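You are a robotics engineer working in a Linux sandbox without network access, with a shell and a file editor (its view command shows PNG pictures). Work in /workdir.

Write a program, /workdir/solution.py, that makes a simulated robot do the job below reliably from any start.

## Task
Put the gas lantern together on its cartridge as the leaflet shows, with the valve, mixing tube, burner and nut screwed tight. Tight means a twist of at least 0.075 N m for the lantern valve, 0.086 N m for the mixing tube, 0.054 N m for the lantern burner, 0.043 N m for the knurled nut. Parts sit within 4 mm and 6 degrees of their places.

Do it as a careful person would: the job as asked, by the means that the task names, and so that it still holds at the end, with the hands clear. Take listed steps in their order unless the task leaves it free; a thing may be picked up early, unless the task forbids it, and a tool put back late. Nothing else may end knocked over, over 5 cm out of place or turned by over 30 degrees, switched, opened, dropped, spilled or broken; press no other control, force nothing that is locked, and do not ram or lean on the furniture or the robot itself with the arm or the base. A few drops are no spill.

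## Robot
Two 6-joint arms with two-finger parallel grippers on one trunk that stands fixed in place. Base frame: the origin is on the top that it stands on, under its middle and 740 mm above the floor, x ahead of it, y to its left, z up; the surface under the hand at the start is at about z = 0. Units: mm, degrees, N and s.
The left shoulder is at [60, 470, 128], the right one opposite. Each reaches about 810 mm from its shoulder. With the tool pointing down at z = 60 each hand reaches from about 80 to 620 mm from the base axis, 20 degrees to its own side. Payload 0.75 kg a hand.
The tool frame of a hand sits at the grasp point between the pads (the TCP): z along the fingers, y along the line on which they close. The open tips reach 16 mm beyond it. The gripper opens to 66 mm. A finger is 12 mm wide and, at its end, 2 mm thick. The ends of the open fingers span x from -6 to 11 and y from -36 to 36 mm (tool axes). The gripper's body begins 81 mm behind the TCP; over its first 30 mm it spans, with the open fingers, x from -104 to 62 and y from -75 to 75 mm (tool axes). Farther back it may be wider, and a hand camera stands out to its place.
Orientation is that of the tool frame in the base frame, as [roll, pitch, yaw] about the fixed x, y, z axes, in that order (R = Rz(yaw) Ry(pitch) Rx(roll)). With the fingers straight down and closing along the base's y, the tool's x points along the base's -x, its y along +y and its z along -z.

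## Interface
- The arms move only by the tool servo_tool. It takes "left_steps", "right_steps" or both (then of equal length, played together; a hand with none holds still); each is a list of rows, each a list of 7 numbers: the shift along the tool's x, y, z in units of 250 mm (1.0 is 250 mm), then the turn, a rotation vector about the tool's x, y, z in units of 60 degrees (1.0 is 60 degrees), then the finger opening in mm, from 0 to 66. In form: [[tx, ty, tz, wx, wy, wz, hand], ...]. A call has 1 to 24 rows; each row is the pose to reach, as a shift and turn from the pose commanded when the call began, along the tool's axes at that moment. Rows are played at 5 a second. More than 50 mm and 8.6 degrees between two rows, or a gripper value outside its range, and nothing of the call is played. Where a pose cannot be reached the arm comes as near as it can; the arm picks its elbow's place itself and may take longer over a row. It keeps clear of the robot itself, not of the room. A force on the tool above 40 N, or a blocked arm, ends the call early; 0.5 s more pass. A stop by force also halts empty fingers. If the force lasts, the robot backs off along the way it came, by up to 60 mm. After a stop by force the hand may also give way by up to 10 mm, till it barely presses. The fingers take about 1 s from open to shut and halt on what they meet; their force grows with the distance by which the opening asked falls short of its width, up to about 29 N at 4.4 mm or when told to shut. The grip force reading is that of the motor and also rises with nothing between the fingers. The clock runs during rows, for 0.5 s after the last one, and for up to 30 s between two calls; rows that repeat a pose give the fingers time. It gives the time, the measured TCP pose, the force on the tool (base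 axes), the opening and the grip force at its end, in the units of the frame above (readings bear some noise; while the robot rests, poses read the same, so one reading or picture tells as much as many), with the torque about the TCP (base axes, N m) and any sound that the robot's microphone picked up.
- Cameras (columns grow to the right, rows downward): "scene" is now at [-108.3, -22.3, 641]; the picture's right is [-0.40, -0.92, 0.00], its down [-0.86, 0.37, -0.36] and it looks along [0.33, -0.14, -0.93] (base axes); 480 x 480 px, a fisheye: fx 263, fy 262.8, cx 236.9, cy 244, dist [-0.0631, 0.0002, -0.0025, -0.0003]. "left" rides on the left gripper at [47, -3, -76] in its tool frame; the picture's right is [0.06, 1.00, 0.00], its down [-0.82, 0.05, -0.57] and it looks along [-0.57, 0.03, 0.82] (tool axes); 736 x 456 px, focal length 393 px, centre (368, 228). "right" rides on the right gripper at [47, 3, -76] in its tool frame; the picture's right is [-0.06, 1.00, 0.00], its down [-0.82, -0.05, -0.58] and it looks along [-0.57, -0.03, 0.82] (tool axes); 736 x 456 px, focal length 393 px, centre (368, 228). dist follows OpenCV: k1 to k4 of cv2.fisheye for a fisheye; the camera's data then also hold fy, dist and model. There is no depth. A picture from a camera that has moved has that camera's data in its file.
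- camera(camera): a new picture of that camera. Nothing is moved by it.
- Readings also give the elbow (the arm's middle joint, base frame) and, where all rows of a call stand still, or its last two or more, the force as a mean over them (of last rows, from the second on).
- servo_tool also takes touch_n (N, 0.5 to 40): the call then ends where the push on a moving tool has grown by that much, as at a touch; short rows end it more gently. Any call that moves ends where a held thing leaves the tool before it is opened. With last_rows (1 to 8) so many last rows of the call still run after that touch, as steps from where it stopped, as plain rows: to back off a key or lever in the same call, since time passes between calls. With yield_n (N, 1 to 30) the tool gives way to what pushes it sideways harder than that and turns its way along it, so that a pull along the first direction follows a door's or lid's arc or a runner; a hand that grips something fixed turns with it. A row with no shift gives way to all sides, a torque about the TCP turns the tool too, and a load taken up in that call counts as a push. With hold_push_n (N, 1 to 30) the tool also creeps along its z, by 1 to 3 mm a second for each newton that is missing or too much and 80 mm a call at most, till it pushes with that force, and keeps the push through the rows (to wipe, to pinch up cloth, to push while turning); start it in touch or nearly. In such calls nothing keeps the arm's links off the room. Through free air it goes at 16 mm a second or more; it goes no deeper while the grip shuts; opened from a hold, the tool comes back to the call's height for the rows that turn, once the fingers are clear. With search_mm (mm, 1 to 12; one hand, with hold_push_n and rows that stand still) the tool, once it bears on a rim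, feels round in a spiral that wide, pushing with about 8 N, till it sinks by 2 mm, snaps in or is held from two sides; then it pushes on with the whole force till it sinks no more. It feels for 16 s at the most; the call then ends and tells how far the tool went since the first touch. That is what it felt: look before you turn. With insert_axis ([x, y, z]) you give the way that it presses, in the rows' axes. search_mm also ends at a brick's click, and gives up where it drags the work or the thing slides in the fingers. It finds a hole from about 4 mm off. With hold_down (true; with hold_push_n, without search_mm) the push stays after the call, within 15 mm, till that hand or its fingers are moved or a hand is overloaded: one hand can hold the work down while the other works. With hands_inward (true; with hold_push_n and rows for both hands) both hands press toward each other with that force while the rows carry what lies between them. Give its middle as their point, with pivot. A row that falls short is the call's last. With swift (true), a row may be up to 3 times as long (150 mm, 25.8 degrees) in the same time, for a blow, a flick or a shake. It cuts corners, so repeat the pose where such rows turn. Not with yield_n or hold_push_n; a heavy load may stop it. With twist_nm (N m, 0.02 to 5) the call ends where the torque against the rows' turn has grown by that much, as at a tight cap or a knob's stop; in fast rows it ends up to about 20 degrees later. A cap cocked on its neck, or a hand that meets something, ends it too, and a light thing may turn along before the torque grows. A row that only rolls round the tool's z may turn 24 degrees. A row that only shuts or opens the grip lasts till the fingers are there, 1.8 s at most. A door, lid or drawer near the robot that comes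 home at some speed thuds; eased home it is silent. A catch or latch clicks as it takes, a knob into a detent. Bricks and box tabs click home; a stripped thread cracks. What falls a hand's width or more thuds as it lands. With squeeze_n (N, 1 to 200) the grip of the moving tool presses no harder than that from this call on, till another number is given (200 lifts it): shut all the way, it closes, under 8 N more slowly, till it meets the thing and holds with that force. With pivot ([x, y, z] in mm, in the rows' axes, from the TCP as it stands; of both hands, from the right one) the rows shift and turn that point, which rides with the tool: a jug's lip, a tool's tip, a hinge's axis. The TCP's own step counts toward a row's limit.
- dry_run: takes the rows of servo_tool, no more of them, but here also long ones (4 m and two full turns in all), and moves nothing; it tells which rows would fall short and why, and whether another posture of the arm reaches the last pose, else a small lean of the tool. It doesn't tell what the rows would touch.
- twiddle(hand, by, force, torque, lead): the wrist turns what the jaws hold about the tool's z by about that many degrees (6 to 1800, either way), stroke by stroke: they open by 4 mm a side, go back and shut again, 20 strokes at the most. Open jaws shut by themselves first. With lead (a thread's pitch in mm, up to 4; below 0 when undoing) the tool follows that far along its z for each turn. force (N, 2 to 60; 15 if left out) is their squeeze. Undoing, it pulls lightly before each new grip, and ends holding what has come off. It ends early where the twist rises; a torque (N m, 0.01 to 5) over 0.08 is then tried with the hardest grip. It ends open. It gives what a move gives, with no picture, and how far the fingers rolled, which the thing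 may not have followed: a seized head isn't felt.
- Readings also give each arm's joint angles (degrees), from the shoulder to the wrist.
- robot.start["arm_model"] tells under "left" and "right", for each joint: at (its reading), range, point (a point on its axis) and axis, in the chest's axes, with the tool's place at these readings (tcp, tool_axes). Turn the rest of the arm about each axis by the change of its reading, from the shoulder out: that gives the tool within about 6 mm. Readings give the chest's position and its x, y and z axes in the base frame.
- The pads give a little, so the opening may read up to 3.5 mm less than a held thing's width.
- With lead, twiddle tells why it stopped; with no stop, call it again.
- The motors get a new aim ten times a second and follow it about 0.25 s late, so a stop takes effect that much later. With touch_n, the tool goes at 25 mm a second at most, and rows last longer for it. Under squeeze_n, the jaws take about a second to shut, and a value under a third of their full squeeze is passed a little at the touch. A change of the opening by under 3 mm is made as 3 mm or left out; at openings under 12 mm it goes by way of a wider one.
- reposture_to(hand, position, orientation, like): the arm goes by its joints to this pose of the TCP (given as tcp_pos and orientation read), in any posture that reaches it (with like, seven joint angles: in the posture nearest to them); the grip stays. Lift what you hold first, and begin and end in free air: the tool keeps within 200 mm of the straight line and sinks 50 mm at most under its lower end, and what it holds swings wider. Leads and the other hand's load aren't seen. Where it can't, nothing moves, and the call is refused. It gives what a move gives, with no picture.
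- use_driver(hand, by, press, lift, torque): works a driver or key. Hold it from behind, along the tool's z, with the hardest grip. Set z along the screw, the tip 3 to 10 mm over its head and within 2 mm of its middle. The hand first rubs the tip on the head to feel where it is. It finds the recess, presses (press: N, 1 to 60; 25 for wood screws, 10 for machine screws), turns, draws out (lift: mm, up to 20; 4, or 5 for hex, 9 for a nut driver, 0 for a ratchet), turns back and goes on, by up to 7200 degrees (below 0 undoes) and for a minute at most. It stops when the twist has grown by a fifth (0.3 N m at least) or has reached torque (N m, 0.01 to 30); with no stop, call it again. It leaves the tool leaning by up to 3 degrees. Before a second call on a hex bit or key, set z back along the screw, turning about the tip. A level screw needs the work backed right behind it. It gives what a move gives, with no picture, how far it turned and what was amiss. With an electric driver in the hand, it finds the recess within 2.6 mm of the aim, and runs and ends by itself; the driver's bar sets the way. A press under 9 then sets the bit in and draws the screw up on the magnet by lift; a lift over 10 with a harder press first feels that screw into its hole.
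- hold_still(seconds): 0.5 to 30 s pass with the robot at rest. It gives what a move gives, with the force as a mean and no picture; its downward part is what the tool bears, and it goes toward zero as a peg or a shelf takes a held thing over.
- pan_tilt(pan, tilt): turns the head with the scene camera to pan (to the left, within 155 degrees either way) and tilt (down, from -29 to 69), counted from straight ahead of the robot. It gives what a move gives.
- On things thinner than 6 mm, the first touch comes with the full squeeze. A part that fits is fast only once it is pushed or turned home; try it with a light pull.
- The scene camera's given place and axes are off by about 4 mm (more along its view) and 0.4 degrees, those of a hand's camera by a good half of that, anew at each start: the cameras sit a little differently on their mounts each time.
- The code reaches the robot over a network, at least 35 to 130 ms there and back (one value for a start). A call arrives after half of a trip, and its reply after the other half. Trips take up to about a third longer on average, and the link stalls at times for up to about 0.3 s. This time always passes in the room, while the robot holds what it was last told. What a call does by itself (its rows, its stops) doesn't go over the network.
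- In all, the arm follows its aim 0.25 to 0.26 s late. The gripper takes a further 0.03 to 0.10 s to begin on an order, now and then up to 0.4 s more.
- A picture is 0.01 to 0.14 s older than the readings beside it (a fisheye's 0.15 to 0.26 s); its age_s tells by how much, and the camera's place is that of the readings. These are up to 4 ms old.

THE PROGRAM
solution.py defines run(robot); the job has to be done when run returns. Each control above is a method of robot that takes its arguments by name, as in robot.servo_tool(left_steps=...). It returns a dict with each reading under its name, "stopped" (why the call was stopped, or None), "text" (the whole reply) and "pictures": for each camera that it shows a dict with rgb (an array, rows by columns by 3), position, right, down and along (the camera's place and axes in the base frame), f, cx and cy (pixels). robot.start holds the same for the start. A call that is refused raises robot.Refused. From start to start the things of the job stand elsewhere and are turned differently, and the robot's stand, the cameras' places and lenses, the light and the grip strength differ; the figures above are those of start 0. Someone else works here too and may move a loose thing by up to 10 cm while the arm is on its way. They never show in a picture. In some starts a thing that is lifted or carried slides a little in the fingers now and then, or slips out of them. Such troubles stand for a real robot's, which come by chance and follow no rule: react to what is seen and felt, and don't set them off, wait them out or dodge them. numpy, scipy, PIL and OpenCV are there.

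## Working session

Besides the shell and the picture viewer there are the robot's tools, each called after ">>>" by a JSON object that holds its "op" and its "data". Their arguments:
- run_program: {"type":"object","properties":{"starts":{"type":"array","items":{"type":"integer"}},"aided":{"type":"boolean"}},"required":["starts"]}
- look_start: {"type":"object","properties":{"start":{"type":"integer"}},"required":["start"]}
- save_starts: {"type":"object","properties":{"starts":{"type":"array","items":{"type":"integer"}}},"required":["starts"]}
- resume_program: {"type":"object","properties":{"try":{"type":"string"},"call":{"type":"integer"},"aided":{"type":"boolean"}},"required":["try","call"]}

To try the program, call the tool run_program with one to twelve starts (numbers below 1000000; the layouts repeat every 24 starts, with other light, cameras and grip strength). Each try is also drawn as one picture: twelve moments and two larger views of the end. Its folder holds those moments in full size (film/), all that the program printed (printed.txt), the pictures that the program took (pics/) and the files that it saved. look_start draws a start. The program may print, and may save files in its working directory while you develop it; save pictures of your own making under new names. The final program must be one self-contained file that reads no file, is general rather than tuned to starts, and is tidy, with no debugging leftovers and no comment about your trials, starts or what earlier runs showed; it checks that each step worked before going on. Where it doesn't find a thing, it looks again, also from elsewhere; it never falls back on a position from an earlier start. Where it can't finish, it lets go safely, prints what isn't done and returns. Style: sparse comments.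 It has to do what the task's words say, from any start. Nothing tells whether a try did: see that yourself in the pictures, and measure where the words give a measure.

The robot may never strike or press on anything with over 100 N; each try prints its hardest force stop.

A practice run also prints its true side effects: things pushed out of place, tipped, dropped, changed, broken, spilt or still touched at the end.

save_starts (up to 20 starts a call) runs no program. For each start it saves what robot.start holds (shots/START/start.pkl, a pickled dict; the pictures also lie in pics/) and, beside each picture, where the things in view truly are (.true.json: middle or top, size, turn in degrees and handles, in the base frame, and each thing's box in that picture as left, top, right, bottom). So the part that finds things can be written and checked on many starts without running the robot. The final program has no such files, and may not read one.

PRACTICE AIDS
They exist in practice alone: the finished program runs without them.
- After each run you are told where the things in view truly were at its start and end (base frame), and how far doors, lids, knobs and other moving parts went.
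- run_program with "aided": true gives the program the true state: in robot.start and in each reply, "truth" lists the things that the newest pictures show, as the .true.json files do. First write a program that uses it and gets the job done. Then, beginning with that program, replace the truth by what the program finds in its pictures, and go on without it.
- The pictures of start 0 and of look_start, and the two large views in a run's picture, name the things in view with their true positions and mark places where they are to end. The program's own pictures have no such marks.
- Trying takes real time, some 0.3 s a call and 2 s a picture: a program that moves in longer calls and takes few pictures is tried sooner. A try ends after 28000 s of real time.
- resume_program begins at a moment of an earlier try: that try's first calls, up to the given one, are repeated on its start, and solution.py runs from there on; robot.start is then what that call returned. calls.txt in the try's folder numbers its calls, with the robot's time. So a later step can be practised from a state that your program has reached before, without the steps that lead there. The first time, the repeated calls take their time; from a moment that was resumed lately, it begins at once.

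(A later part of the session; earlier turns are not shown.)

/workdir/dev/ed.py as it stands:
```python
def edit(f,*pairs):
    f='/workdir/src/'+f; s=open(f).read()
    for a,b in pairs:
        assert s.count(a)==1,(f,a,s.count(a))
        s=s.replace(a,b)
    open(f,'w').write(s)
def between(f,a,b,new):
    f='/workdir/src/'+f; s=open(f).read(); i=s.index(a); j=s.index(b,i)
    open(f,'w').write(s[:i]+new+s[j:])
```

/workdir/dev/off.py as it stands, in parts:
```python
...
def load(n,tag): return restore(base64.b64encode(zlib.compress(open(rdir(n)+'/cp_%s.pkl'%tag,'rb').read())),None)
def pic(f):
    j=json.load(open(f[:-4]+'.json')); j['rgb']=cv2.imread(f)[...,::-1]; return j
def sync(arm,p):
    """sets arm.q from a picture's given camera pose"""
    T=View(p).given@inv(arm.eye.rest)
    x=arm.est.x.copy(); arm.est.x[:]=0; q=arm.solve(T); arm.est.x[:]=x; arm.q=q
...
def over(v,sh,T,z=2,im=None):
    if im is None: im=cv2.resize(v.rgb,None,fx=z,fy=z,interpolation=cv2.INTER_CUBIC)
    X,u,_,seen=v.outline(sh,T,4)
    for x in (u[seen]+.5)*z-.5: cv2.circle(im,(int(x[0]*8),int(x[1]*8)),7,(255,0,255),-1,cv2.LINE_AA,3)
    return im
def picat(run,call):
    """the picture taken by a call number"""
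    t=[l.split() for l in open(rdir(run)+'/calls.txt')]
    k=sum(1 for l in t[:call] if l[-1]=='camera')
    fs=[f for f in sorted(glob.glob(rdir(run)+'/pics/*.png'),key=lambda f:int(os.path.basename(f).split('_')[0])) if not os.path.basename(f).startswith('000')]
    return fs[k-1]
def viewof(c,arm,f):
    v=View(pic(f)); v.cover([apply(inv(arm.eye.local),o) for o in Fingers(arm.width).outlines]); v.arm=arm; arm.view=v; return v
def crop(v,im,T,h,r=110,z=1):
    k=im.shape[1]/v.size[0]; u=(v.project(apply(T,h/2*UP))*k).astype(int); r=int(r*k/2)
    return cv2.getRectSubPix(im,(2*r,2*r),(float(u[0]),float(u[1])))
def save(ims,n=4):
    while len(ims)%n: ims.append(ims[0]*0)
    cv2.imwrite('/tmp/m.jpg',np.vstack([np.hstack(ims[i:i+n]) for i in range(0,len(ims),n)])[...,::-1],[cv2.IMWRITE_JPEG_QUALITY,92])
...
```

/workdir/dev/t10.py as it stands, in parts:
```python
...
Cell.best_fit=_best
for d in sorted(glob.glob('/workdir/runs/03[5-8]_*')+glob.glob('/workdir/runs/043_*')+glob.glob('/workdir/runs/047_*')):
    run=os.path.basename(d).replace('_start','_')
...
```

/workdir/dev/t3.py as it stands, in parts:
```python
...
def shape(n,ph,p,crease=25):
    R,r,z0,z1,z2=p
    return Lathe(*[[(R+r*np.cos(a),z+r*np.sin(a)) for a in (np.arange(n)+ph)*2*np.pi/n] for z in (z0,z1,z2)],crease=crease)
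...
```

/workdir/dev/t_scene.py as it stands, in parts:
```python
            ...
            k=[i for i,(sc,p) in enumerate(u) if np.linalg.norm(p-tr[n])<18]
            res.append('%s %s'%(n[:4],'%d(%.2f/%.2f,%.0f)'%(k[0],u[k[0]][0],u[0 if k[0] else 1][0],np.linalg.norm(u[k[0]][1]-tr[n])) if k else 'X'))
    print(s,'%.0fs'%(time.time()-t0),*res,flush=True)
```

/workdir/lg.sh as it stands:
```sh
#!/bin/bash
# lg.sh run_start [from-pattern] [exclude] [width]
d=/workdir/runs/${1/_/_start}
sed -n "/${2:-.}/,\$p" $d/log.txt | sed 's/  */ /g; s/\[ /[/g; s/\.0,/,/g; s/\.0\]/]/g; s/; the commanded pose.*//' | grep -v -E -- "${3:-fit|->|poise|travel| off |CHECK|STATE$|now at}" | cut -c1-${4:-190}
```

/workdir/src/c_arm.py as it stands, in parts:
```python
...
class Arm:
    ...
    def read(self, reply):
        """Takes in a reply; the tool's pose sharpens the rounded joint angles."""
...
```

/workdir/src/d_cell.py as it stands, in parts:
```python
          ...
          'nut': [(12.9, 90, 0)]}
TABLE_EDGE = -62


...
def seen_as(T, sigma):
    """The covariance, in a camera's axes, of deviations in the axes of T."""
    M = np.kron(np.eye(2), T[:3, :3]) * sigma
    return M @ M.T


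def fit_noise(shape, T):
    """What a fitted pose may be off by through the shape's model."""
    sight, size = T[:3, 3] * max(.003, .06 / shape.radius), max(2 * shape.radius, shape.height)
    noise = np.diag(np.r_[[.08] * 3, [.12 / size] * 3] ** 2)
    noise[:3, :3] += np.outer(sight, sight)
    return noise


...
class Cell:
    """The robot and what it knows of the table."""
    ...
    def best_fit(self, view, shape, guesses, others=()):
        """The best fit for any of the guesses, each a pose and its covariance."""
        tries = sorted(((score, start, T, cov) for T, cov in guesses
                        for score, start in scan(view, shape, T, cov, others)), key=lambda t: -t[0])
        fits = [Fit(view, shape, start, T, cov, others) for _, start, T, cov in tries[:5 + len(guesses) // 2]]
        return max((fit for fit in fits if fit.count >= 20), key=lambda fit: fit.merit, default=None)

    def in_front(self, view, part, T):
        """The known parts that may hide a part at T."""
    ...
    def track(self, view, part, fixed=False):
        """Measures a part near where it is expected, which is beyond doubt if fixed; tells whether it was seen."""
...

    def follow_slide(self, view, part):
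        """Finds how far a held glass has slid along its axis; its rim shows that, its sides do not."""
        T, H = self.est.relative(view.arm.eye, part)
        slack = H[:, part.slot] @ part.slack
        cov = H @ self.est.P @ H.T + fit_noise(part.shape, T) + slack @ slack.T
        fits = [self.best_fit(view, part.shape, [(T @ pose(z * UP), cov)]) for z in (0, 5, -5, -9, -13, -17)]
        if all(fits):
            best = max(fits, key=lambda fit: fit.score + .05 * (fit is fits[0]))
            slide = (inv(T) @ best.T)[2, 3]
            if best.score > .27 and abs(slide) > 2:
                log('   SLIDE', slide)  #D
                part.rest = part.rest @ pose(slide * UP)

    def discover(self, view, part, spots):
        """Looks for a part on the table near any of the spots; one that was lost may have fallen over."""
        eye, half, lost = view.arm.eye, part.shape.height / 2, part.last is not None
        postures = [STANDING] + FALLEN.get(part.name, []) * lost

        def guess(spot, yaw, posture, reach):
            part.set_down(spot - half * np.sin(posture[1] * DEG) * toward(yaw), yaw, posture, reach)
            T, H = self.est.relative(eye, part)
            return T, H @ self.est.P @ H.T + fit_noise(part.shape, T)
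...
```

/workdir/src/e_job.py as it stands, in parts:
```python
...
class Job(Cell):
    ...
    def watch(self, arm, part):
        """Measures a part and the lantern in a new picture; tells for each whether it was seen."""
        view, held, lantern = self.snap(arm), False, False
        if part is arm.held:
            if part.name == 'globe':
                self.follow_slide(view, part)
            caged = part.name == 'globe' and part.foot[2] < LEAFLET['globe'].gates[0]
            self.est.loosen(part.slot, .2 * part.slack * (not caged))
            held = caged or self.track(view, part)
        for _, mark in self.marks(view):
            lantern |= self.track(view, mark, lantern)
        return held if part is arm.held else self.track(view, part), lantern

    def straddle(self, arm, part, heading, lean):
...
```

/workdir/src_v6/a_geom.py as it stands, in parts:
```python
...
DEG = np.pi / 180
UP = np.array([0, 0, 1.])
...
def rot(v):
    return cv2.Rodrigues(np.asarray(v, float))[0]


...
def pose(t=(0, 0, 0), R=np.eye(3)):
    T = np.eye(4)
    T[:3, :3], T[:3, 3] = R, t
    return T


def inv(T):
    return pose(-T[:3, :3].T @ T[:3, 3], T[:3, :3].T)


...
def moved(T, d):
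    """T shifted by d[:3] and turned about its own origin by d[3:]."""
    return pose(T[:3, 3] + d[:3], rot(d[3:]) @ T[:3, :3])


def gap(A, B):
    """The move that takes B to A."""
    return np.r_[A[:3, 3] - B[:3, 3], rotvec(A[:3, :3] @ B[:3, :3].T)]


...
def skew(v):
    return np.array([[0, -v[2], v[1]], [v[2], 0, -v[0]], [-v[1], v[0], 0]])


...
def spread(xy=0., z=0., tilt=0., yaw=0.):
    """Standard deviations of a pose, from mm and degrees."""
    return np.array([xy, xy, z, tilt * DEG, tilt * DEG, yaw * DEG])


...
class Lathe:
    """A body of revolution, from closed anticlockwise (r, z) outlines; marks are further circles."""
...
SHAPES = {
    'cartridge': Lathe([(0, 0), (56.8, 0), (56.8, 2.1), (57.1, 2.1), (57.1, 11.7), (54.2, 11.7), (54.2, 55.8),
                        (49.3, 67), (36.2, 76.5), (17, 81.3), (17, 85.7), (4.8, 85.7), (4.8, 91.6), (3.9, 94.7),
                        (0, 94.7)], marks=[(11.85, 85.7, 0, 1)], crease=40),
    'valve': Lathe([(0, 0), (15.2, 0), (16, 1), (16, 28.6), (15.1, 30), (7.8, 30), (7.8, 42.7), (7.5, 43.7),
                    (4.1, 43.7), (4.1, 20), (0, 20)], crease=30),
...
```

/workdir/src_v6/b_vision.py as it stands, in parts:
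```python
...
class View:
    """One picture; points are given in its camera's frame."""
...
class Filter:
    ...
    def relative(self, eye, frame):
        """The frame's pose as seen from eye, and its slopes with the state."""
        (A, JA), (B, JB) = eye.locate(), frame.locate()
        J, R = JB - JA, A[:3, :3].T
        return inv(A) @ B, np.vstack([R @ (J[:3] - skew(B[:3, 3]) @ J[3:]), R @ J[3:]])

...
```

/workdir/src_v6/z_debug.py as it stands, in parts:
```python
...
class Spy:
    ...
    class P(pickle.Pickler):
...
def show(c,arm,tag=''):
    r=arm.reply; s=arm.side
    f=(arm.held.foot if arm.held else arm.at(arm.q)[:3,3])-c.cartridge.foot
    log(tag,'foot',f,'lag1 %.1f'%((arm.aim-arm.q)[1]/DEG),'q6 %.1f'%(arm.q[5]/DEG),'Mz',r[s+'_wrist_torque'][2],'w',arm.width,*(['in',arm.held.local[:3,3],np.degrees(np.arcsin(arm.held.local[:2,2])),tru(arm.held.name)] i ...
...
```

View /tmp/m.jpg

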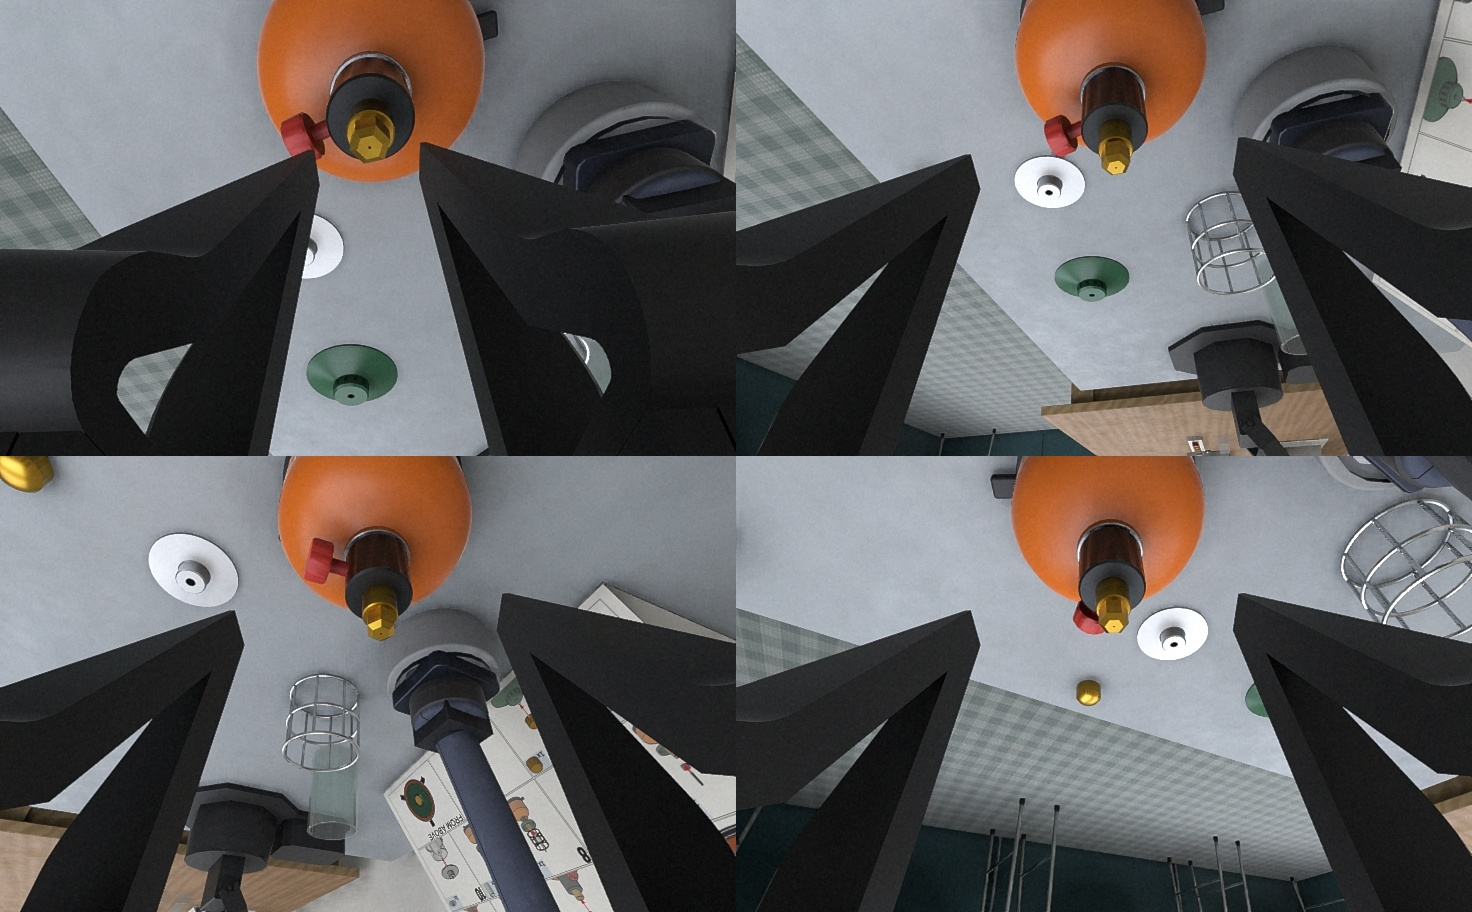

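```bash
cd /workdir && cat > dev/t11.py <<'EOF'
exec(open('/workdir/dev/off.py').read())
d='/workdir/runs/048_start106/pics/'
for n in ('203','205','208','210'):
    v=View(pic(d+n+'_right.png')); back=inv(v.given)
    T=back@pose([129,-100,86]); f=_best(None,v,SHAPES['valve'],[(T,seen_as(back,spread(7,5,2,.1))+1e-6*np.eye(6))])
    row=[]
    for spin in range(0,60,10):
        J=f.T@pose(34.5*UP,rot(spin*DEG*UP))
        g=_best(None,v,SHAPES['jet'],[(J,seen_as(J,spread(1,1.5,1.2,2)))],[(SHAPES['valve'],f.T)])
        row.append('%d: %.2f n%d shown %.2f'%(spin,g.score,g.count,g.score-1.2/np.sqrt(g.count)) if g else 'none')
    print(n,'valve %.2f'%f.score,' | '.join(row))
EOF
python3 dev/t11.py; grep -h -A12 'plan jet' runs/047_start5[0-5]/log.txt | grep 'closed' ; grep -H -B0 'held.*width 1[0-3]\.' runs/04[37]*/log.txt | sed -E 's/.*start([0-9]+).*width ([0-9.]+).*/\1:\2/' | tr '\n' ' '
```

```text
203 valve 0.58 0: 0.72 n77 shown 0.58 | 10: 0.58 n73 shown 0.44 | 20: 0.39 n75 shown 0.25 | 30: 0.35 n74 shown 0.22 | 40: 0.39 n93 shown 0.26 | 50: 0.47 n77 shown 0.34
205 valve 0.64 0: 0.68 n70 shown 0.54 | 10: 0.55 n67 shown 0.40 | 20: 0.44 n63 shown 0.29 | 30: 0.49 n66 shown 0.34 | 40: 0.54 n73 shown 0.40 | 50: 0.54 n60 shown 0.39
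208 valve 0.59 0: 0.69 n52 shown 0.53 | 10: 0.55 n54 shown 0.38 | 20: 0.44 n58 shown 0.29 | 30: 0.40 n57 shown 0.24 | 40: 0.40 n60 shown 0.25 | 50: 0.46 n60 shown 0.31
210 valve 0.71 0: 0.72 n69 shown 0.57 | 10: 0.56 n68 shown 0.41 | 20: 0.47 n68 shown 0.33 | 30: 0.42 n70 shown 0.28 | 40: 0.44 n63 shown 0.29 | 50: 0.51 n71 shown 0.37
32:11.1 -- 33:11.3 -- 35:11.0 -- 36:11.1 -- 38:11.0 -- 39:11.0 -- 40:11.2 -- 41:11.2 -- 43:11.0 -- 44:11.0 -- 45:11.1 -- 46:11.5 -- 36:11.1 -- 44:11.0 -- 46:11.3 -- 47:11.2 -- 48:11.1 -- 49:11.1 -- 50:11.3 -- 51:11.1 -- 52:11.3 -- 53:11.1 -- 54:11.2 -- 55:11.0 
```

```bash
cd /workdir && cat > /tmp/e3.py <<'EOF'
exec(open('dev/ed.py').read())
between('d_cell.py',"    def follow_slide(","    def discover(",'''    def catch_up(self, view, part):
        """Tries whether a part has made a move that most of its edges do not show."""
        T, H = self.est.relative(view.arm.eye, part)
        way, slack, others = STEALTHY[part.name], H[:, part.slot] @ part.slack, self.in_front(view, part, T)
        cov = H @ self.est.P @ H.T + fit_noise(part.shape, T) + slack @ slack.T
        fits = [self.best_fit(view, part.shape, [(T @ moved(np.eye(4), k * way), cov)], others)
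                for k in (0, 1, -1, -2, -3)]
        if all(fits):
            best = max(fits, key=lambda fit: fit.score + .05 * (fit is fits[0]))
            k = way @ gap(inv(T) @ best.T, np.eye(4)) / (way @ way)
            if best.score > .27 and abs(k) > .4:
                log('   CAUGHT UP', part.name, k, [round(f.score, 2) for f in fits])  #D
                part.rest = part.rest @ moved(np.eye(4), k * way)

''')
edit('d_cell.py',("""TABLE_EDGE = -62
""","""# Glass may slide along its axis, and the jet spin about it, with little change to their outlines.
STEALTHY = {'globe': spread(z=4.5), 'jet': spread(yaw=15)}
TABLE_EDGE = -62
"""))
edit('e_job.py',
("""        if part is arm.held:
            if part.name == 'globe':
                self.follow_slide(view, part)
""","""        if part is arm.held:
            if part.name in STEALTHY:
                self.catch_up(view, part)
"""),
("""        return held if part is arm.held else self.track(view, part), lantern
""","""        if part is self.jet and part is not arm.held:
            self.catch_up(view, part)
        return held if part is arm.held else self.track(view, part), lantern
"""))
EOF
python3 /tmp/e3.py; grep -H 'TROUBLE' runs/03[5-9]*/log.txt runs/04[0-7]*/log.txt | sed -E 's/.*TROUBLE (\w+) (.*) <.*/\1 \2/; s/in row [0-9]+ \([a-z ]+\)//' | cut -c1-70 | sort | uniq -c | sort -rn; grep -n camera runs/048_start104/calls.txt | awk '{printf "%s ", $1}' | sed 's/[0-9]*://g'; echo; ls runs/048_start104/pics/*.png | xargs -n1 basename | sed 's/.png//' | tr '\n' ' '
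```

```text
     10 jet it is not seen in the hand
     10 guard the fingers did not get hold of it
      4 guard stopped : the held thing left the tool; the commanded pose is no
      3 mantle it slid in the fingers
      3 mantle it is not where it was
      3 globe it does not go on
      2 mantle stopped : the held thing left the tool; the commanded pose is n
      2 mantle it is not seen in the hand
      2 jet it slid in the fingers
      1 valve stopped : the held thing left the tool; the commanded pose is no
      1 valve it is not where it was
      1 shield stopped : the held thing left the tool; the commanded pose is n
      1 shield it is not where it was
      1 seat it slid in the fingers
      1 seat it is not where it was
      1 nut stopped : the held thing left the tool; the commanded pose is now 
      1 hood stopped : the held thing left the tool; the commanded pose is now
      1 guard it is not where it was
      1 guard it had fallen awkwardly and was laid down elsewhere
      1 globe stopped : the held thing left the tool; the commanded pose is no
      1 globe stopped : the force on the tool passed its limit at 77 N (the re
      1 burner it does not go on
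3 5 7 9 11 14 16 18 20 22 24 27 29 31 33 36 38 41 43 52 55 58 61 68 80 91 113 116 118 129 131 134 137 142 144 146 157 159 162 166 169 174 176 178 189 191 194 200 206 213 226 240 265 268 270 280 282 285 288 295 308 321 346 350 352 361 364 367 370 373 375 386 388 391 393 401 403 406 412 419 421 423 434 437 441 447 451 456 459 462 464 466 468 478 480 484 491 497 502 504 506 517 520 523 526 533 536 538 549 551 554 560 567 569 571 582 584 587 590 597 599 613 626 638 651 662 673 687 707 
000_left 000_right 000_scene 004_scene 007_left 009_left 012_left 014_left 019_right 021_right 024_right 026_right 029_right 031_right 037_left 039_left 042_left 044_left 048_right 051_right 055_left 057_left 068_left 072_left 075_left 079_left 087_left 102_left 115_left 141_left 144_left 146_left 159_left 161_left 164_left 167_left 173_left 175_left 177_left 189_left 192_left 195_left 199_left 202_left 208_left 210_left 212_left 224_left 226_left 230_left 236_left 243_left 250_left 264_left 280_left 307_left 310_left 312_left 323_left 325_left 328_left 331_left 339_left 352_left 366_left 393_left 397_left 399_left 409_left 412_left 415_left 418_left 421_left 423_left 435_scene 437_left 440_left 442_left 450_left 452_left 455_left 462_left 469_left 471_left 473_left 485_left 488_left 492_left 498_left 502_left 508_left 511_right 514_scene 516_right 518_right 520_right 530_right 532_right 537_right 544_right 550_right 555_right 557_right 559_right 571_right 574_right 577_right 580_right 587_right 590_right 592_right 604_right 606_right 609_right 615_right 622_right 624_right 626_right 638_right 640_right 643_right 646_right 653_left 655_left 670_left 683_left 696_left 709_left 720_left 732_left 746_left 767_left 
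```

```bash
cd /workdir/runs/048_start104/pics && python3 -c "
import cv2,numpy as np
ims=[cv2.imread(n+'_left.png')[:330,168:568] for n in ('409','412','415','418','421','423','450','455')]
cv2.imwrite('/tmp/m.jpg',np.vstack([np.hstack(ims[:4]),np.hstack(ims[4:])]),[1,95])"
```

```text
(no output)
```

View /tmp/m.jpg

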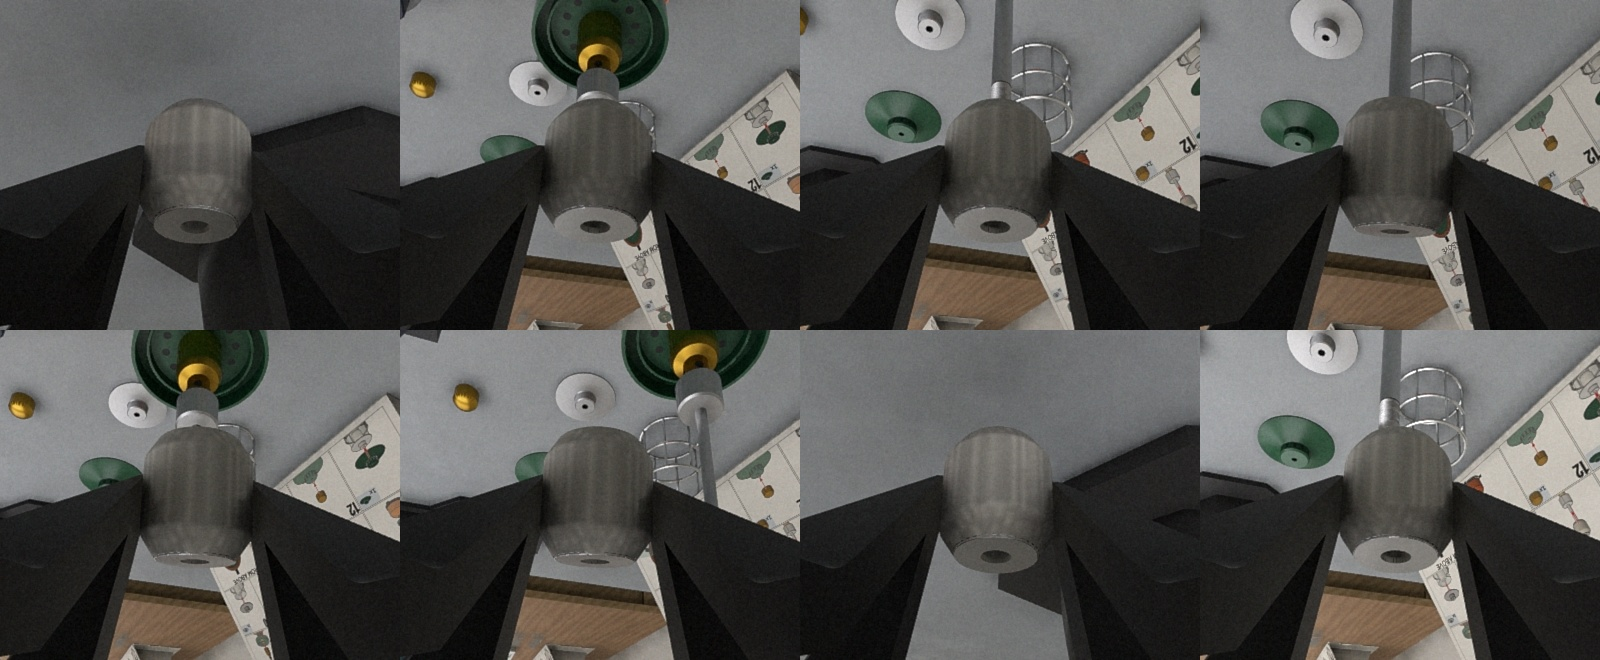

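```bash
cd /workdir && grep -l topple dev/x*.py; cat dev/x13.py; cat dev/x12.py | head -50; cat > dev/t12.py <<'EOF'
exec(open('/workdir/dev/off.py').read())
Cell.best_fit=_best
for name in ('mantle','guard'):
  out=[]
  for d in sorted(glob.glob('/workdir/runs/043_*')+glob.glob('/workdir/runs/047_*')):
    run=os.path.basename(d).replace('_start','_')
    if not os.path.exists(d+'/cp_%s_held.pkl'%name): continue
    c=load(run,name+'_held'); n0=Spy.n; arm=[a for a in c.arms if a.held][0]; part=arm.held
    calls=[int(l.split()[0]) for l in open(d+'/calls.txt') if l.strip().endswith('camera')]
    row=[]
    for n in [n for n in calls if n>=n0][:2]:
        v=viewof(c,arm,picat(run,n))
        T,H=c.est.relative(arm.eye,part); slack=H[:,part.slot]@part.slack
        cov=H@c.est.P@H.T+fit_noise(part.shape,T)+slack@slack.T
        F=pose(part.shape.height*UP,rot([np.pi,0,0])); L=np.eye(6); L[:3,3:]=-skew(T[:3,2]*part.shape.height)
        a,b=_best(c,v,part.shape,[(T,cov)]),_best(c,v,part.shape,[(T@F,L@cov@L.T)])
        row.append('%.2f/%.2f'%(a.score if a else 0,b.score if b else 0))
    out.append(run+' '+' '.join(row))
  print(name); print('\n'.join('   '.join(out[i:i+4]) for i in range(0,len(out),4)))
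EOF
python3 dev/t12.py
```

```text
dev/x13.py
dev/x8.py
dev/x9.py
def topple(c,part,tilt):
    arm=c.take(part); lean=part.tried[-1][1]; here=heading_of(arm.at(arm.q)); name=part.name
    T=arm.at(arm.q); S=arm.within_reach(raised(T,25))
    if tilt:
        turn=(-70 if lean>=29*DEG else 55)*DEG
        for shift in ([0,0,0],[30,0,0],[0,30,0],[0,-30,0],[-30,0,0]) if name!='jet' else ([50,-30,0],[-50,-30,0],[0,-55,0],[0,55,0]):
            mid=part.middle
            U=pose(mid+shift)@pose(R=rot(-turn*toward(here+np.pi/2)))@pose(-mid)@T
            U=raised(U,10-apply(U,c.hull(arm))[:,2].min())
            if arm.solve(U) is not None and c.room(apply(U,c.hull(arm)),c.obstacles())>3: S=U; break
        else: log('no room to topple',name)
    c.travel(arm,S); arm.held=None; part.lose(); part.tried=[]; arm.grip(min(arm.hold.opening+10,66)); c.withdraw(arm,70); c.park(arm)
    c.robot.camera(camera='scene'); log('TOPPLED',name,tru(name)); checkpoint(c,'toppled_'+name)
def patch(c):
    name='guard'; part=c.parts[name]; rng=np.random.default_rng(Spy.n)
    c.search([part])
    if not part.lying: topple(c,part,1)
    for k in range(11):
        try:
            c.recover(True); c.search([part])
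            if not part.found: continue
            if not part.lying: topple(c,part,1); continue
            log('TRIAL',k,'at',part.middle[:2],'yaw %.0f'%(bearing(part.T[:,2])/DEG),tru(name))
            arm=c.take(part); c.robot.camera(camera='scene'); log('TAKEN',tru(name))
            was=arm.taken@part.local; centred=pose(apply(was,part.shape.height/2*UP)*[-1,-1,0])@arm.taken
            for _ in range(200):
                T=pose([rng.uniform(270,380),rng.uniform(-150,100),0],rot((rng.uniform(-1.2,.5)+(k%3==0)*3-bearing(was[:,2]))*UP))@centred
                if all(arm.solve(raised(T,z)) is not None for z in (0,30)) and c.clearance(arm,arm.solve(raised(T,15)),c.hull(arm),c.obstacles())>12: arm.taken=T; break
            c.put_back(arm); part.tried=[]
        except Trouble as t: trouble_seen(c,name,t)
def run(robot):
    c=Job(robot); c.park(c.arms[1]); arm=c.arms[0]
    def seq(tag,fs):
        qs=[];ls=[]
        for f in fs:
            f(); qs.append(arm.q/DEG); ls.append((arm.aim-arm.q)/DEG)
        qs=np.array(qs); ls=np.array(ls); log(tag,'q',qs[0][[1,2,4]],'\n   sh',qs[:,1]-qs[0,1],'\n   el',qs[:,2]-qs[0,2],'\n   lag el',ls[:,2])
    for p in ([170,2,275],[170,30,275]):
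        T=pose(p,hand_axes(arm.radial(np.array(p))))
        c.go(arm,T,40); arm.poise(T,tries=1)
        seq('still rows %s'%p,[lambda n=n: arm.send([arm.aim]*n) for n in (1,1,1,2,2,2,5,5,7,7,1,1)])
        seq('grip',[lambda o=o: arm.grip(o) for o in (20,40)*4])
        def nudge(j,d): arm.send([arm.aim+np.eye(6)[j]*d*DEG]*2)
        seq('shoulder',[lambda d=d: nudge(1,d) for d in (.2,)*6+(-.2,)*6+(.6,-.6)*2])
        seq('elbow',[lambda d=d: nudge(2,d) for d in (.15,)*8+(-.15,)*8])
        seq('poise',[lambda: arm.poise(T,tries=1)]*10)
    log('done')
mantle
043_32 0.63/0.39 0.56/0.38   043_33 0.66/0.35 0.69/0.39   043_35 0.67/0.36 0.68/0.35   043_36 0.64/0.35 0.64/0.34
043_38 0.62/0.34 0.61/0.31   043_39 0.63/0.34 0.69/0.37   043_40 0.67/0.39 0.61/0.35   043_41 0.65/0.38 0.59/0.35
043_43 0.62/0.33 0.66/0.29   043_44 0.67/0.38 0.66/0.39   043_45 0.61/0.33 0.65/0.32   047_36 0.64/0.37 0.66/0.35
047_44 0.68/0.41 0.68/0.38   047_46 0.62/0.32 0.61/0.33   047_47 0.63/0.37 0.63/0.36   047_48 0.60/0.34 0.66/0.36
047_49 0.58/0.37 0.67/0.35   047_50 0.57/0.32 0.64/0.38   047_51 0.62/0.34 0.65/0.38   047_52 0.39/0.45 0.41/0.40
047_53 0.60/0.36 0.68/0.36   047_54 0.68/0.33 0.57/0.29   047_55 0.64/0.37 0.65/0.38
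guard
043_32 0.62/0.46 0.63/0.39   043_33 0.58/0.35 0.58/0.45   043_35 0.63/0.54 0.63/0.55   043_36 0.61/0.47 0.20/0.20
043_38 0.58/0.45 0.36/0.47   043_39 0.37/0.34 0.33/0.34   043_40 0.70/0.56 0.70/0.58   043_41 0.40/0.32 0.35/0.34
043_43 0.55/0.47 0.48/0.43   043_44 0.68/0.55 0.70/0.56   043_45 0.58/0.48 0.59/0.48   047_36 0.62/0.50 0.62/0.51
047_44 0.68/0.54 0.69/0.55   047_46 0.60/0.48 0.58/0.39   047_47 0.50/0.52 0.66/0.55   047_48 0.54/0.41 0.52/0.32
047_49 0.60/0.51 0.53/0.45   047_50 0.51/0.34 0.52/0.35   047_51 0.60/0.42 0.60/0.47   047_52 0.67/0.57 0.66/0.47
047_53 0.65/0.57 0.69/0.57   047_54 0.52/0.43 0.56/0.46   047_55 0.64/0.51 0.64/0.52
```

```bash
cd /workdir && ./lg.sh 047_52 'TROUBLE mantle stopped' 'poise|travel| off |CHECK|STATE$|now at' 120 | sed -n 1,22p; cat > dev/t13.py <<'EOF'
exec(open('/workdir/dev/off.py').read())
Cell.best_fit=_best
run='047_52'; c=load(run,'mantle_held'); arm=[a for a in c.arms if a.held][0]; part=arm.held; sh=part.shape; ims=[]
for n,spot in ((408,[196,180,0]),(413,[196,180,0]),(415,[196,180,0]),(458,[192,188,0])):
    p=pic(picat(run,n)); sync(arm,p); v=View(p); back=inv(arm.eye.T)
    for P in (pose(spot),pose(spot+sh.height*UP,rot([np.pi,0,0]))):
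        f=_best(c,v,sh,[(back@P,seen_as(back,spread(6,1,.5,.1)))]); print(n,'%.2f'%f.score,end='  ')
        ims.append(cv2.resize(crop(v,over(v,sh,f.T,4),f.T,sh.height,100),(400,400)))
    print()
save(ims)
EOF
python3 dev/t13.py
```

```text
[403] TROUBLE mantle stopped in row 5 (left hand): the held thing left the tool
[404] truth T([196, 180] z[0, 30] y-77.0 t180 @404) T([179, 0] z[0, 95] y-89.0 t0 @404)
[411] fit holder score 0.58 n 181 share 1.00 d 241 (0.1s)
[411] fit holder score 0.58 n 181 share 1.00 d 241 (0.0s)
[411] -> holder True surprise 23.9 moved [-0.04 0.72 -0.32] [0.09 0.02 0.02]
[411] fit mantle score 0.56 n 72 share 0.62 d 224 (3.8s)
[411] fit mantle score 0.56 n 72 share 0.62 d 224 (0.0s)
[411] -> mantle True surprise 0.0 moved [-0.01 -0.03 0.01] [-0.01 -0. 0. ]
[411] plan mantle 37.5 left [15. -64.25 -76.32] 
[413] fit mantle score 0.51 n 161 share 1.00 d 175 (0.1s)
[413] fit mantle score 0.52 n 161 share 1.00 d 175 (0.0s)
[413] -> mantle True surprise 5.0 moved [0.23 0.4 0.04] [0.01 -0.01 0.01]
[415] fit mantle score 0.47 n 207 share 1.00 d 136 (0.1s)
[415] fit mantle score 0.48 n 207 share 1.00 d 136 (0.0s)
[415] -> mantle True surprise 4.0 moved [0.1 0.29 0.07] [0.02 -0.01 0.01]
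[415] hover miss [-0.31 -0.54 1.47]
[416] down miss [0.91 -1.59 1.21]
[420] closed [-1.2 -0.05 -0.29] width 26.9
[423] fit mantle score 0.49 n 171 share 0.68 d 113 (0.1s)
[423] fit mantle score 0.49 n 169 share 0.68 d 113 (0.0s)
[423] -> mantle True surprise 11.4 moved [0.18 -0.22 1.18] [-4.09 -2.29 0.02]
[423] held [3.91 0.06 25.81] [-10.59 -0.36] width 26.9 T([190, 188] z[36, 66] y-78.0 t180 @423)Traceback (most recent call last):
  File "/workdir/dev/t13.py", line 5, in <module>
    p=pic(picat(run,n)); sync(arm,p); v=View(p); back=inv(arm.eye.T)
                                                          ^^^^^^^^^
  File "<string>", line 517, in T
  File "<string>", line 521, in locate
  File "<string>", line 521, in locate
  File "<string>", line 586, in locate
TypeError: unsupported operand type(s) for +: 'NoneType' and 'float'
```

View /tmp/m.jpg

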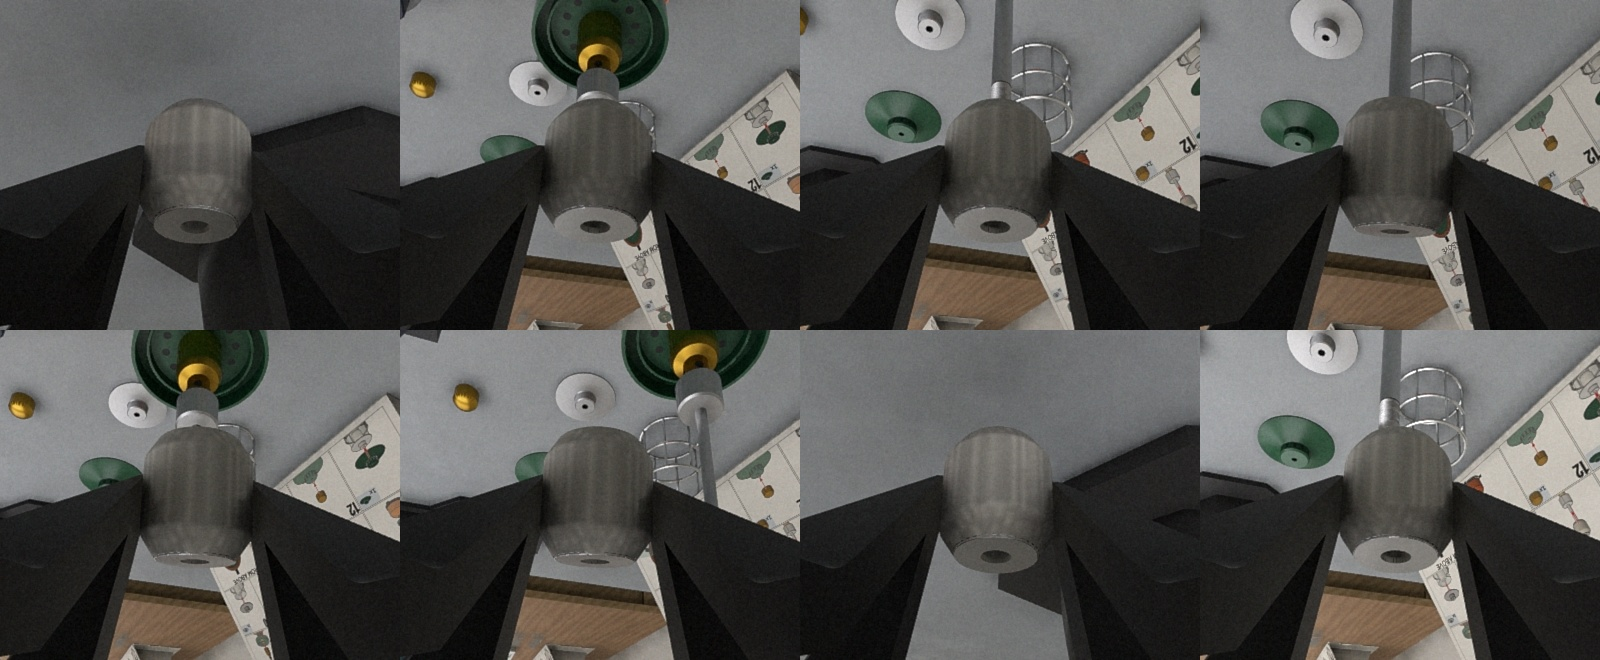

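```bash
cd /workdir && sed -i 's/(408,\[196/(411,[196/' dev/t13.py && python3 dev/t13.py
```

```text
411 0.57  411 0.60  
413 0.52  413 0.57  
415 0.48  415 0.48  
458 0.43  458 0.45  
```

View /tmp/m.jpg

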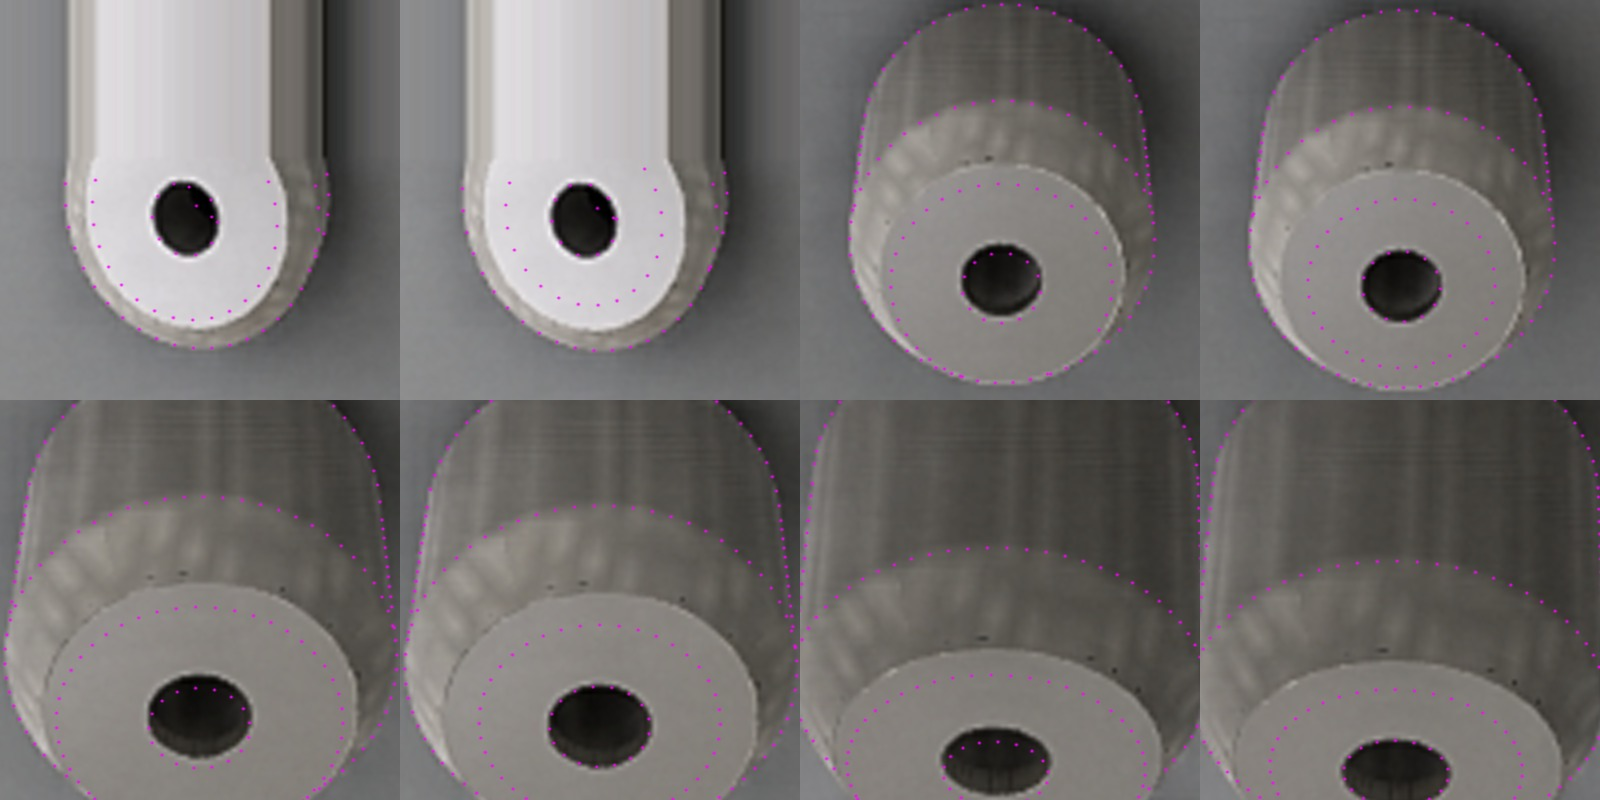

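```bash
cd /workdir && cat > dev/t13.py <<'EOF'
exec(open('/workdir/dev/off.py').read())
import re
Cell.best_fit=_best
run='047_52'; c=load(run,'mantle_held'); arm=[a for a in c.arms if a.held][0]; part=arm.held
views=[]
for n,spot in ((411,[196,180,0]),(413,[196,180,0]),(415,[196,180,0]),(456,[192,188,0]),(458,[192,188,0])):
    p=pic(picat(run,n)); sync(arm,p); views.append((View(p),inv(arm.eye.T),spot))
F=pose(30*UP,rot([np.pi,0,0]))
def both(sh,v,back,spot): return [_best(c,v,sh,[(back@pose(spot)@P,seen_as(back,spread(4,1,.5,.1)))]).score for P in (np.eye(4),F)]
for r in (10.6,10.8,11,11.2):
  for z in (4.6,5,5.4):
    sh=Lathe([(3.5,0),(r,0),(14,z),(14,23.8),(9.9,30),(3.5,30)],crease=28)
    print(r,z,' '.join('%.2f/%.2f'%tuple(both(sh,*w)) for w in views))
sh=Lathe([(3.5,0),(11,0),(14,5),(14,23.8),(9.9,30),(3.5,30)],crease=28)
for d in sorted(glob.glob('/workdir/runs/047_*')):
    run=os.path.basename(d).replace('_start','_'); c=load(run,'mantle_held'); arm=[a for a in c.arms if a.held][0]; n0=Spy.n
    calls=[int(l.split()[0]) for l in open(d+'/calls.txt') if l.strip().endswith('camera')]
    spot=(arm.taken@arm.held.local)[:3,3]*[1,1,0]; row=[]
    for n in [n for n in calls if n<n0][-2:]:
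        p=pic(picat(run,n)); sync(arm,p); v=View(p); back=inv(arm.eye.T)
        row.append('%.2f/%.2f (old %.2f)'%(*both(sh,v,back,spot),both(SHAPES['mantle'],v,back,spot)[0]))
    print(run,*row)
EOF
python3 dev/t13.py
```

```text
10.6 4.6 0.57/0.70 0.52/0.58 0.47/0.54 0.52/0.62 0.40/0.51
10.6 5 0.57/0.72 0.52/0.60 0.48/0.55 0.52/0.60 0.42/0.51
10.6 5.4 0.57/0.74 0.52/0.60 0.47/0.54 0.50/0.60 0.43/0.51
10.8 4.6 0.57/0.78 0.52/0.67 0.47/0.62 0.52/0.63 0.40/0.58
10.8 5 0.57/0.80 0.52/0.68 0.48/0.64 0.52/0.64 0.43/0.59
10.8 5.4 0.57/0.81 0.52/0.66 0.47/0.62 0.49/0.61 0.43/0.58
11 4.6 0.57/0.80 0.52/0.71 0.47/0.64 0.51/0.66 0.40/0.59
11 5 0.57/0.81 0.52/0.73 0.48/0.66 0.51/0.67 0.43/0.61
11 5.4 0.57/0.80 0.52/0.71 0.47/0.65 0.48/0.65 0.43/0.60
11.2 4.6 0.57/0.73 0.52/0.70 0.47/0.61 0.51/0.65 0.41/0.57
11.2 5 0.57/0.73 0.52/0.72 0.48/0.64 0.51/0.68 0.43/0.59
11.2 5.4 0.57/0.75 0.52/0.74 0.47/0.67 0.48/0.69 0.41/0.64
047_36 0.65/0.44 (old 0.65) 0.60/0.42 (old 0.60)
047_44 0.68/0.51 (old 0.68) 0.64/0.50 (old 0.64)
047_46 0.66/0.46 (old 0.66) 0.63/0.43 (old 0.63)
047_47 0.69/0.50 (old 0.69) 0.60/0.48 (old 0.60)
047_48 0.71/0.54 (old 0.71) 0.62/0.48 (old 0.62)
047_49 0.68/0.52 (old 0.68) 0.61/0.45 (old 0.61)
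047_50 0.63/0.45 (old 0.63) 0.64/0.48 (old 0.64)
047_51 0.70/0.55 (old 0.70) 0.62/0.49 (old 0.62)
047_52 0.51/0.67 (old 0.52) 0.43/0.61 (old 0.43)
047_53 0.72/0.54 (old 0.72) 0.63/0.50 (old 0.63)
047_54 0.60/0.42 (old 0.60) 0.56/0.35 (old 0.56)
047_55 0.71/0.51 (old 0.71) 0.68/0.48 (old 0.68)
```

```bash
cd /workdir && grep -h 'TAKEN' runs/04[456]*/log.txt | sed -E 's/.* (t[0-9]+) .*/\1/' | tr '\n' ' '; echo; grep -H -E 'inspect.* t(9|1[0-9])[0-9] @' runs/*/log.txt | cut -c1-120; cat > dev/t14.py <<'EOF'
exec(open('/workdir/dev/off.py').read())
Cell.best_fit=_best
for name in ('guard','shield','seat','hood','nut'):
  out=[]
  for d in sorted(glob.glob('/workdir/runs/047_*')):
    run=os.path.basename(d).replace('_start','_'); c=load(run,name+'_held'); arm=[a for a in c.arms if a.held][0]; n0=Spy.n; sh=arm.held.shape
    F=pose(sh.height*UP,rot([np.pi,0,0]))
    calls=[int(l.split()[0]) for l in open(d+'/calls.txt') if l.strip().endswith('camera')]
    spot=(arm.taken@arm.held.local)[:3,3]*[1,1,0]; row=[]
    for n in [n for n in calls if n<n0][-2:]:
        p=pic(picat(run,n)); sync(arm,p); arm.width=arm.hold.opening; v=viewof(c,arm,picat(run,n)); back=inv(arm.eye.T)
        fs=[_best(c,v,sh,[(back@pose(spot)@P,seen_as(back,spread(4,.5,.3,.1)))]) for P in (np.eye(4),F)]
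        row.append('%.2f/%.2f'%tuple(f.score if f else 0 for f in fs))
    out.append(' '.join(row))
  print(name,' | '.join(out))
EOF
python3 dev/t14.py
```

```text
t86 t87 t88 t88 t88 t88 t86 t89 t86 t87 t90 t86 t87 t87 t86 t86 
runs/023_start2/log.txt:[628] inspect [ 2.66 -0.13 -1.  ] [1.87 0.  ] T([12.0, 156.0] z[-1.0, 61.0] y-116.0 t90 @628) T(
runs/029_start8/log.txt:[545] inspect [1.12 0.59 0.65] [-0.03  0.01] T([171.0, 49.0] z[119.0, 219.0] y-22.0 t180 @545) T
runs/047_start52/log.txt:[484] inspect [-0.45 -0.15  0.98] [-0.28 -0.24] T([170.0, 0.0] z[184.0, 214.0] y-91.0 t180 @484
guard 0.60/0.47 0.66/0.55 | 0.67/0.59 0.72/0.59 | 0.60/0.37 0.61/0.51 | 0.65/0.57 0.69/0.49 | 0.50/0.46 0.56/0.49 | 0.65/0.58 0.64/0.55 | 0.51/0.35 0.56/0.49 | 0.64/0.39 0.67/0.44 | 0.54/0.61 0.37/0.38 | 0.65/0.36 0.67/0.51 | 0.50/0.44 0.54/0.46 | 0.63/0.55 0.71/0.61
shield 0.78/0.29 0.65/0.25 | 0.81/0.35 0.75/0.27 | 0.65/0.27 0.63/0.18 | 0.63/0.29 0.61/0.25 | 0.67/0.25 0.61/0.23 | 0.75/0.31 0.70/0.29 | 0.68/0.31 0.65/0.20 | 0.75/0.29 0.69/0.25 | 0.68/0.28 0.64/0.23 | 0.65/0.20 0.57/0.22 | 0.62/0.29 0.59/0.24 | 0.62/0.30 0.58/0.23
seat 0.64/0.32 0.61/0.45 | 0.72/0.37 0.69/0.54 | 0.61/0.31 0.57/0.23 | 0.69/0.36 0.65/0.50 | 0.67/0.31 0.64/0.29 | 0.64/0.35 0.61/0.48 | 0.59/0.31 0.56/0.28 | 0.67/0.49 0.65/0.50 | 0.72/0.34 0.68/0.53 | 0.70/0.37 0.67/0.27 | 0.60/0.29 0.57/0.44 | 0.66/0.31 0.63/0.28
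hood 0.77/0.27 0.81/0.23 | 0.73/0.18 0.71/0.18 | 0.69/0.18 0.65/0.16 | 0.74/0.14 0.75/0.16 | 0.73/0.13 0.72/0.16 | 0.76/0.19 0.79/0.24 | 0.75/0.19 0.78/0.20 | 0.79/0.17 0.81/0.17 | 0.75/0.14 0.77/0.15 | 0.75/0.19 0.70/0.15 | 0.71/0.22 0.68/0.19 | 0.67/0.16 0.69/0.15
nut 0.66/0.38 0.63/0.33 | 0.70/0.34 0.67/0.33 | 0.67/0.31 0.66/0.32 | 0.70/0.32 0.67/0.35 | 0.68/0.32 0.63/0.30 | 0.71/0.39 0.69/0.36 | 0.67/0.39 0.68/0.37 | 0.79/0.43 0.73/0.33 | 0.67/0.33 0.68/0.34 | 0.69/0.34 0.65/0.33 | 0.65/0.32 0.66/0.32 | 0.68/0.29 0.65/0.32
```

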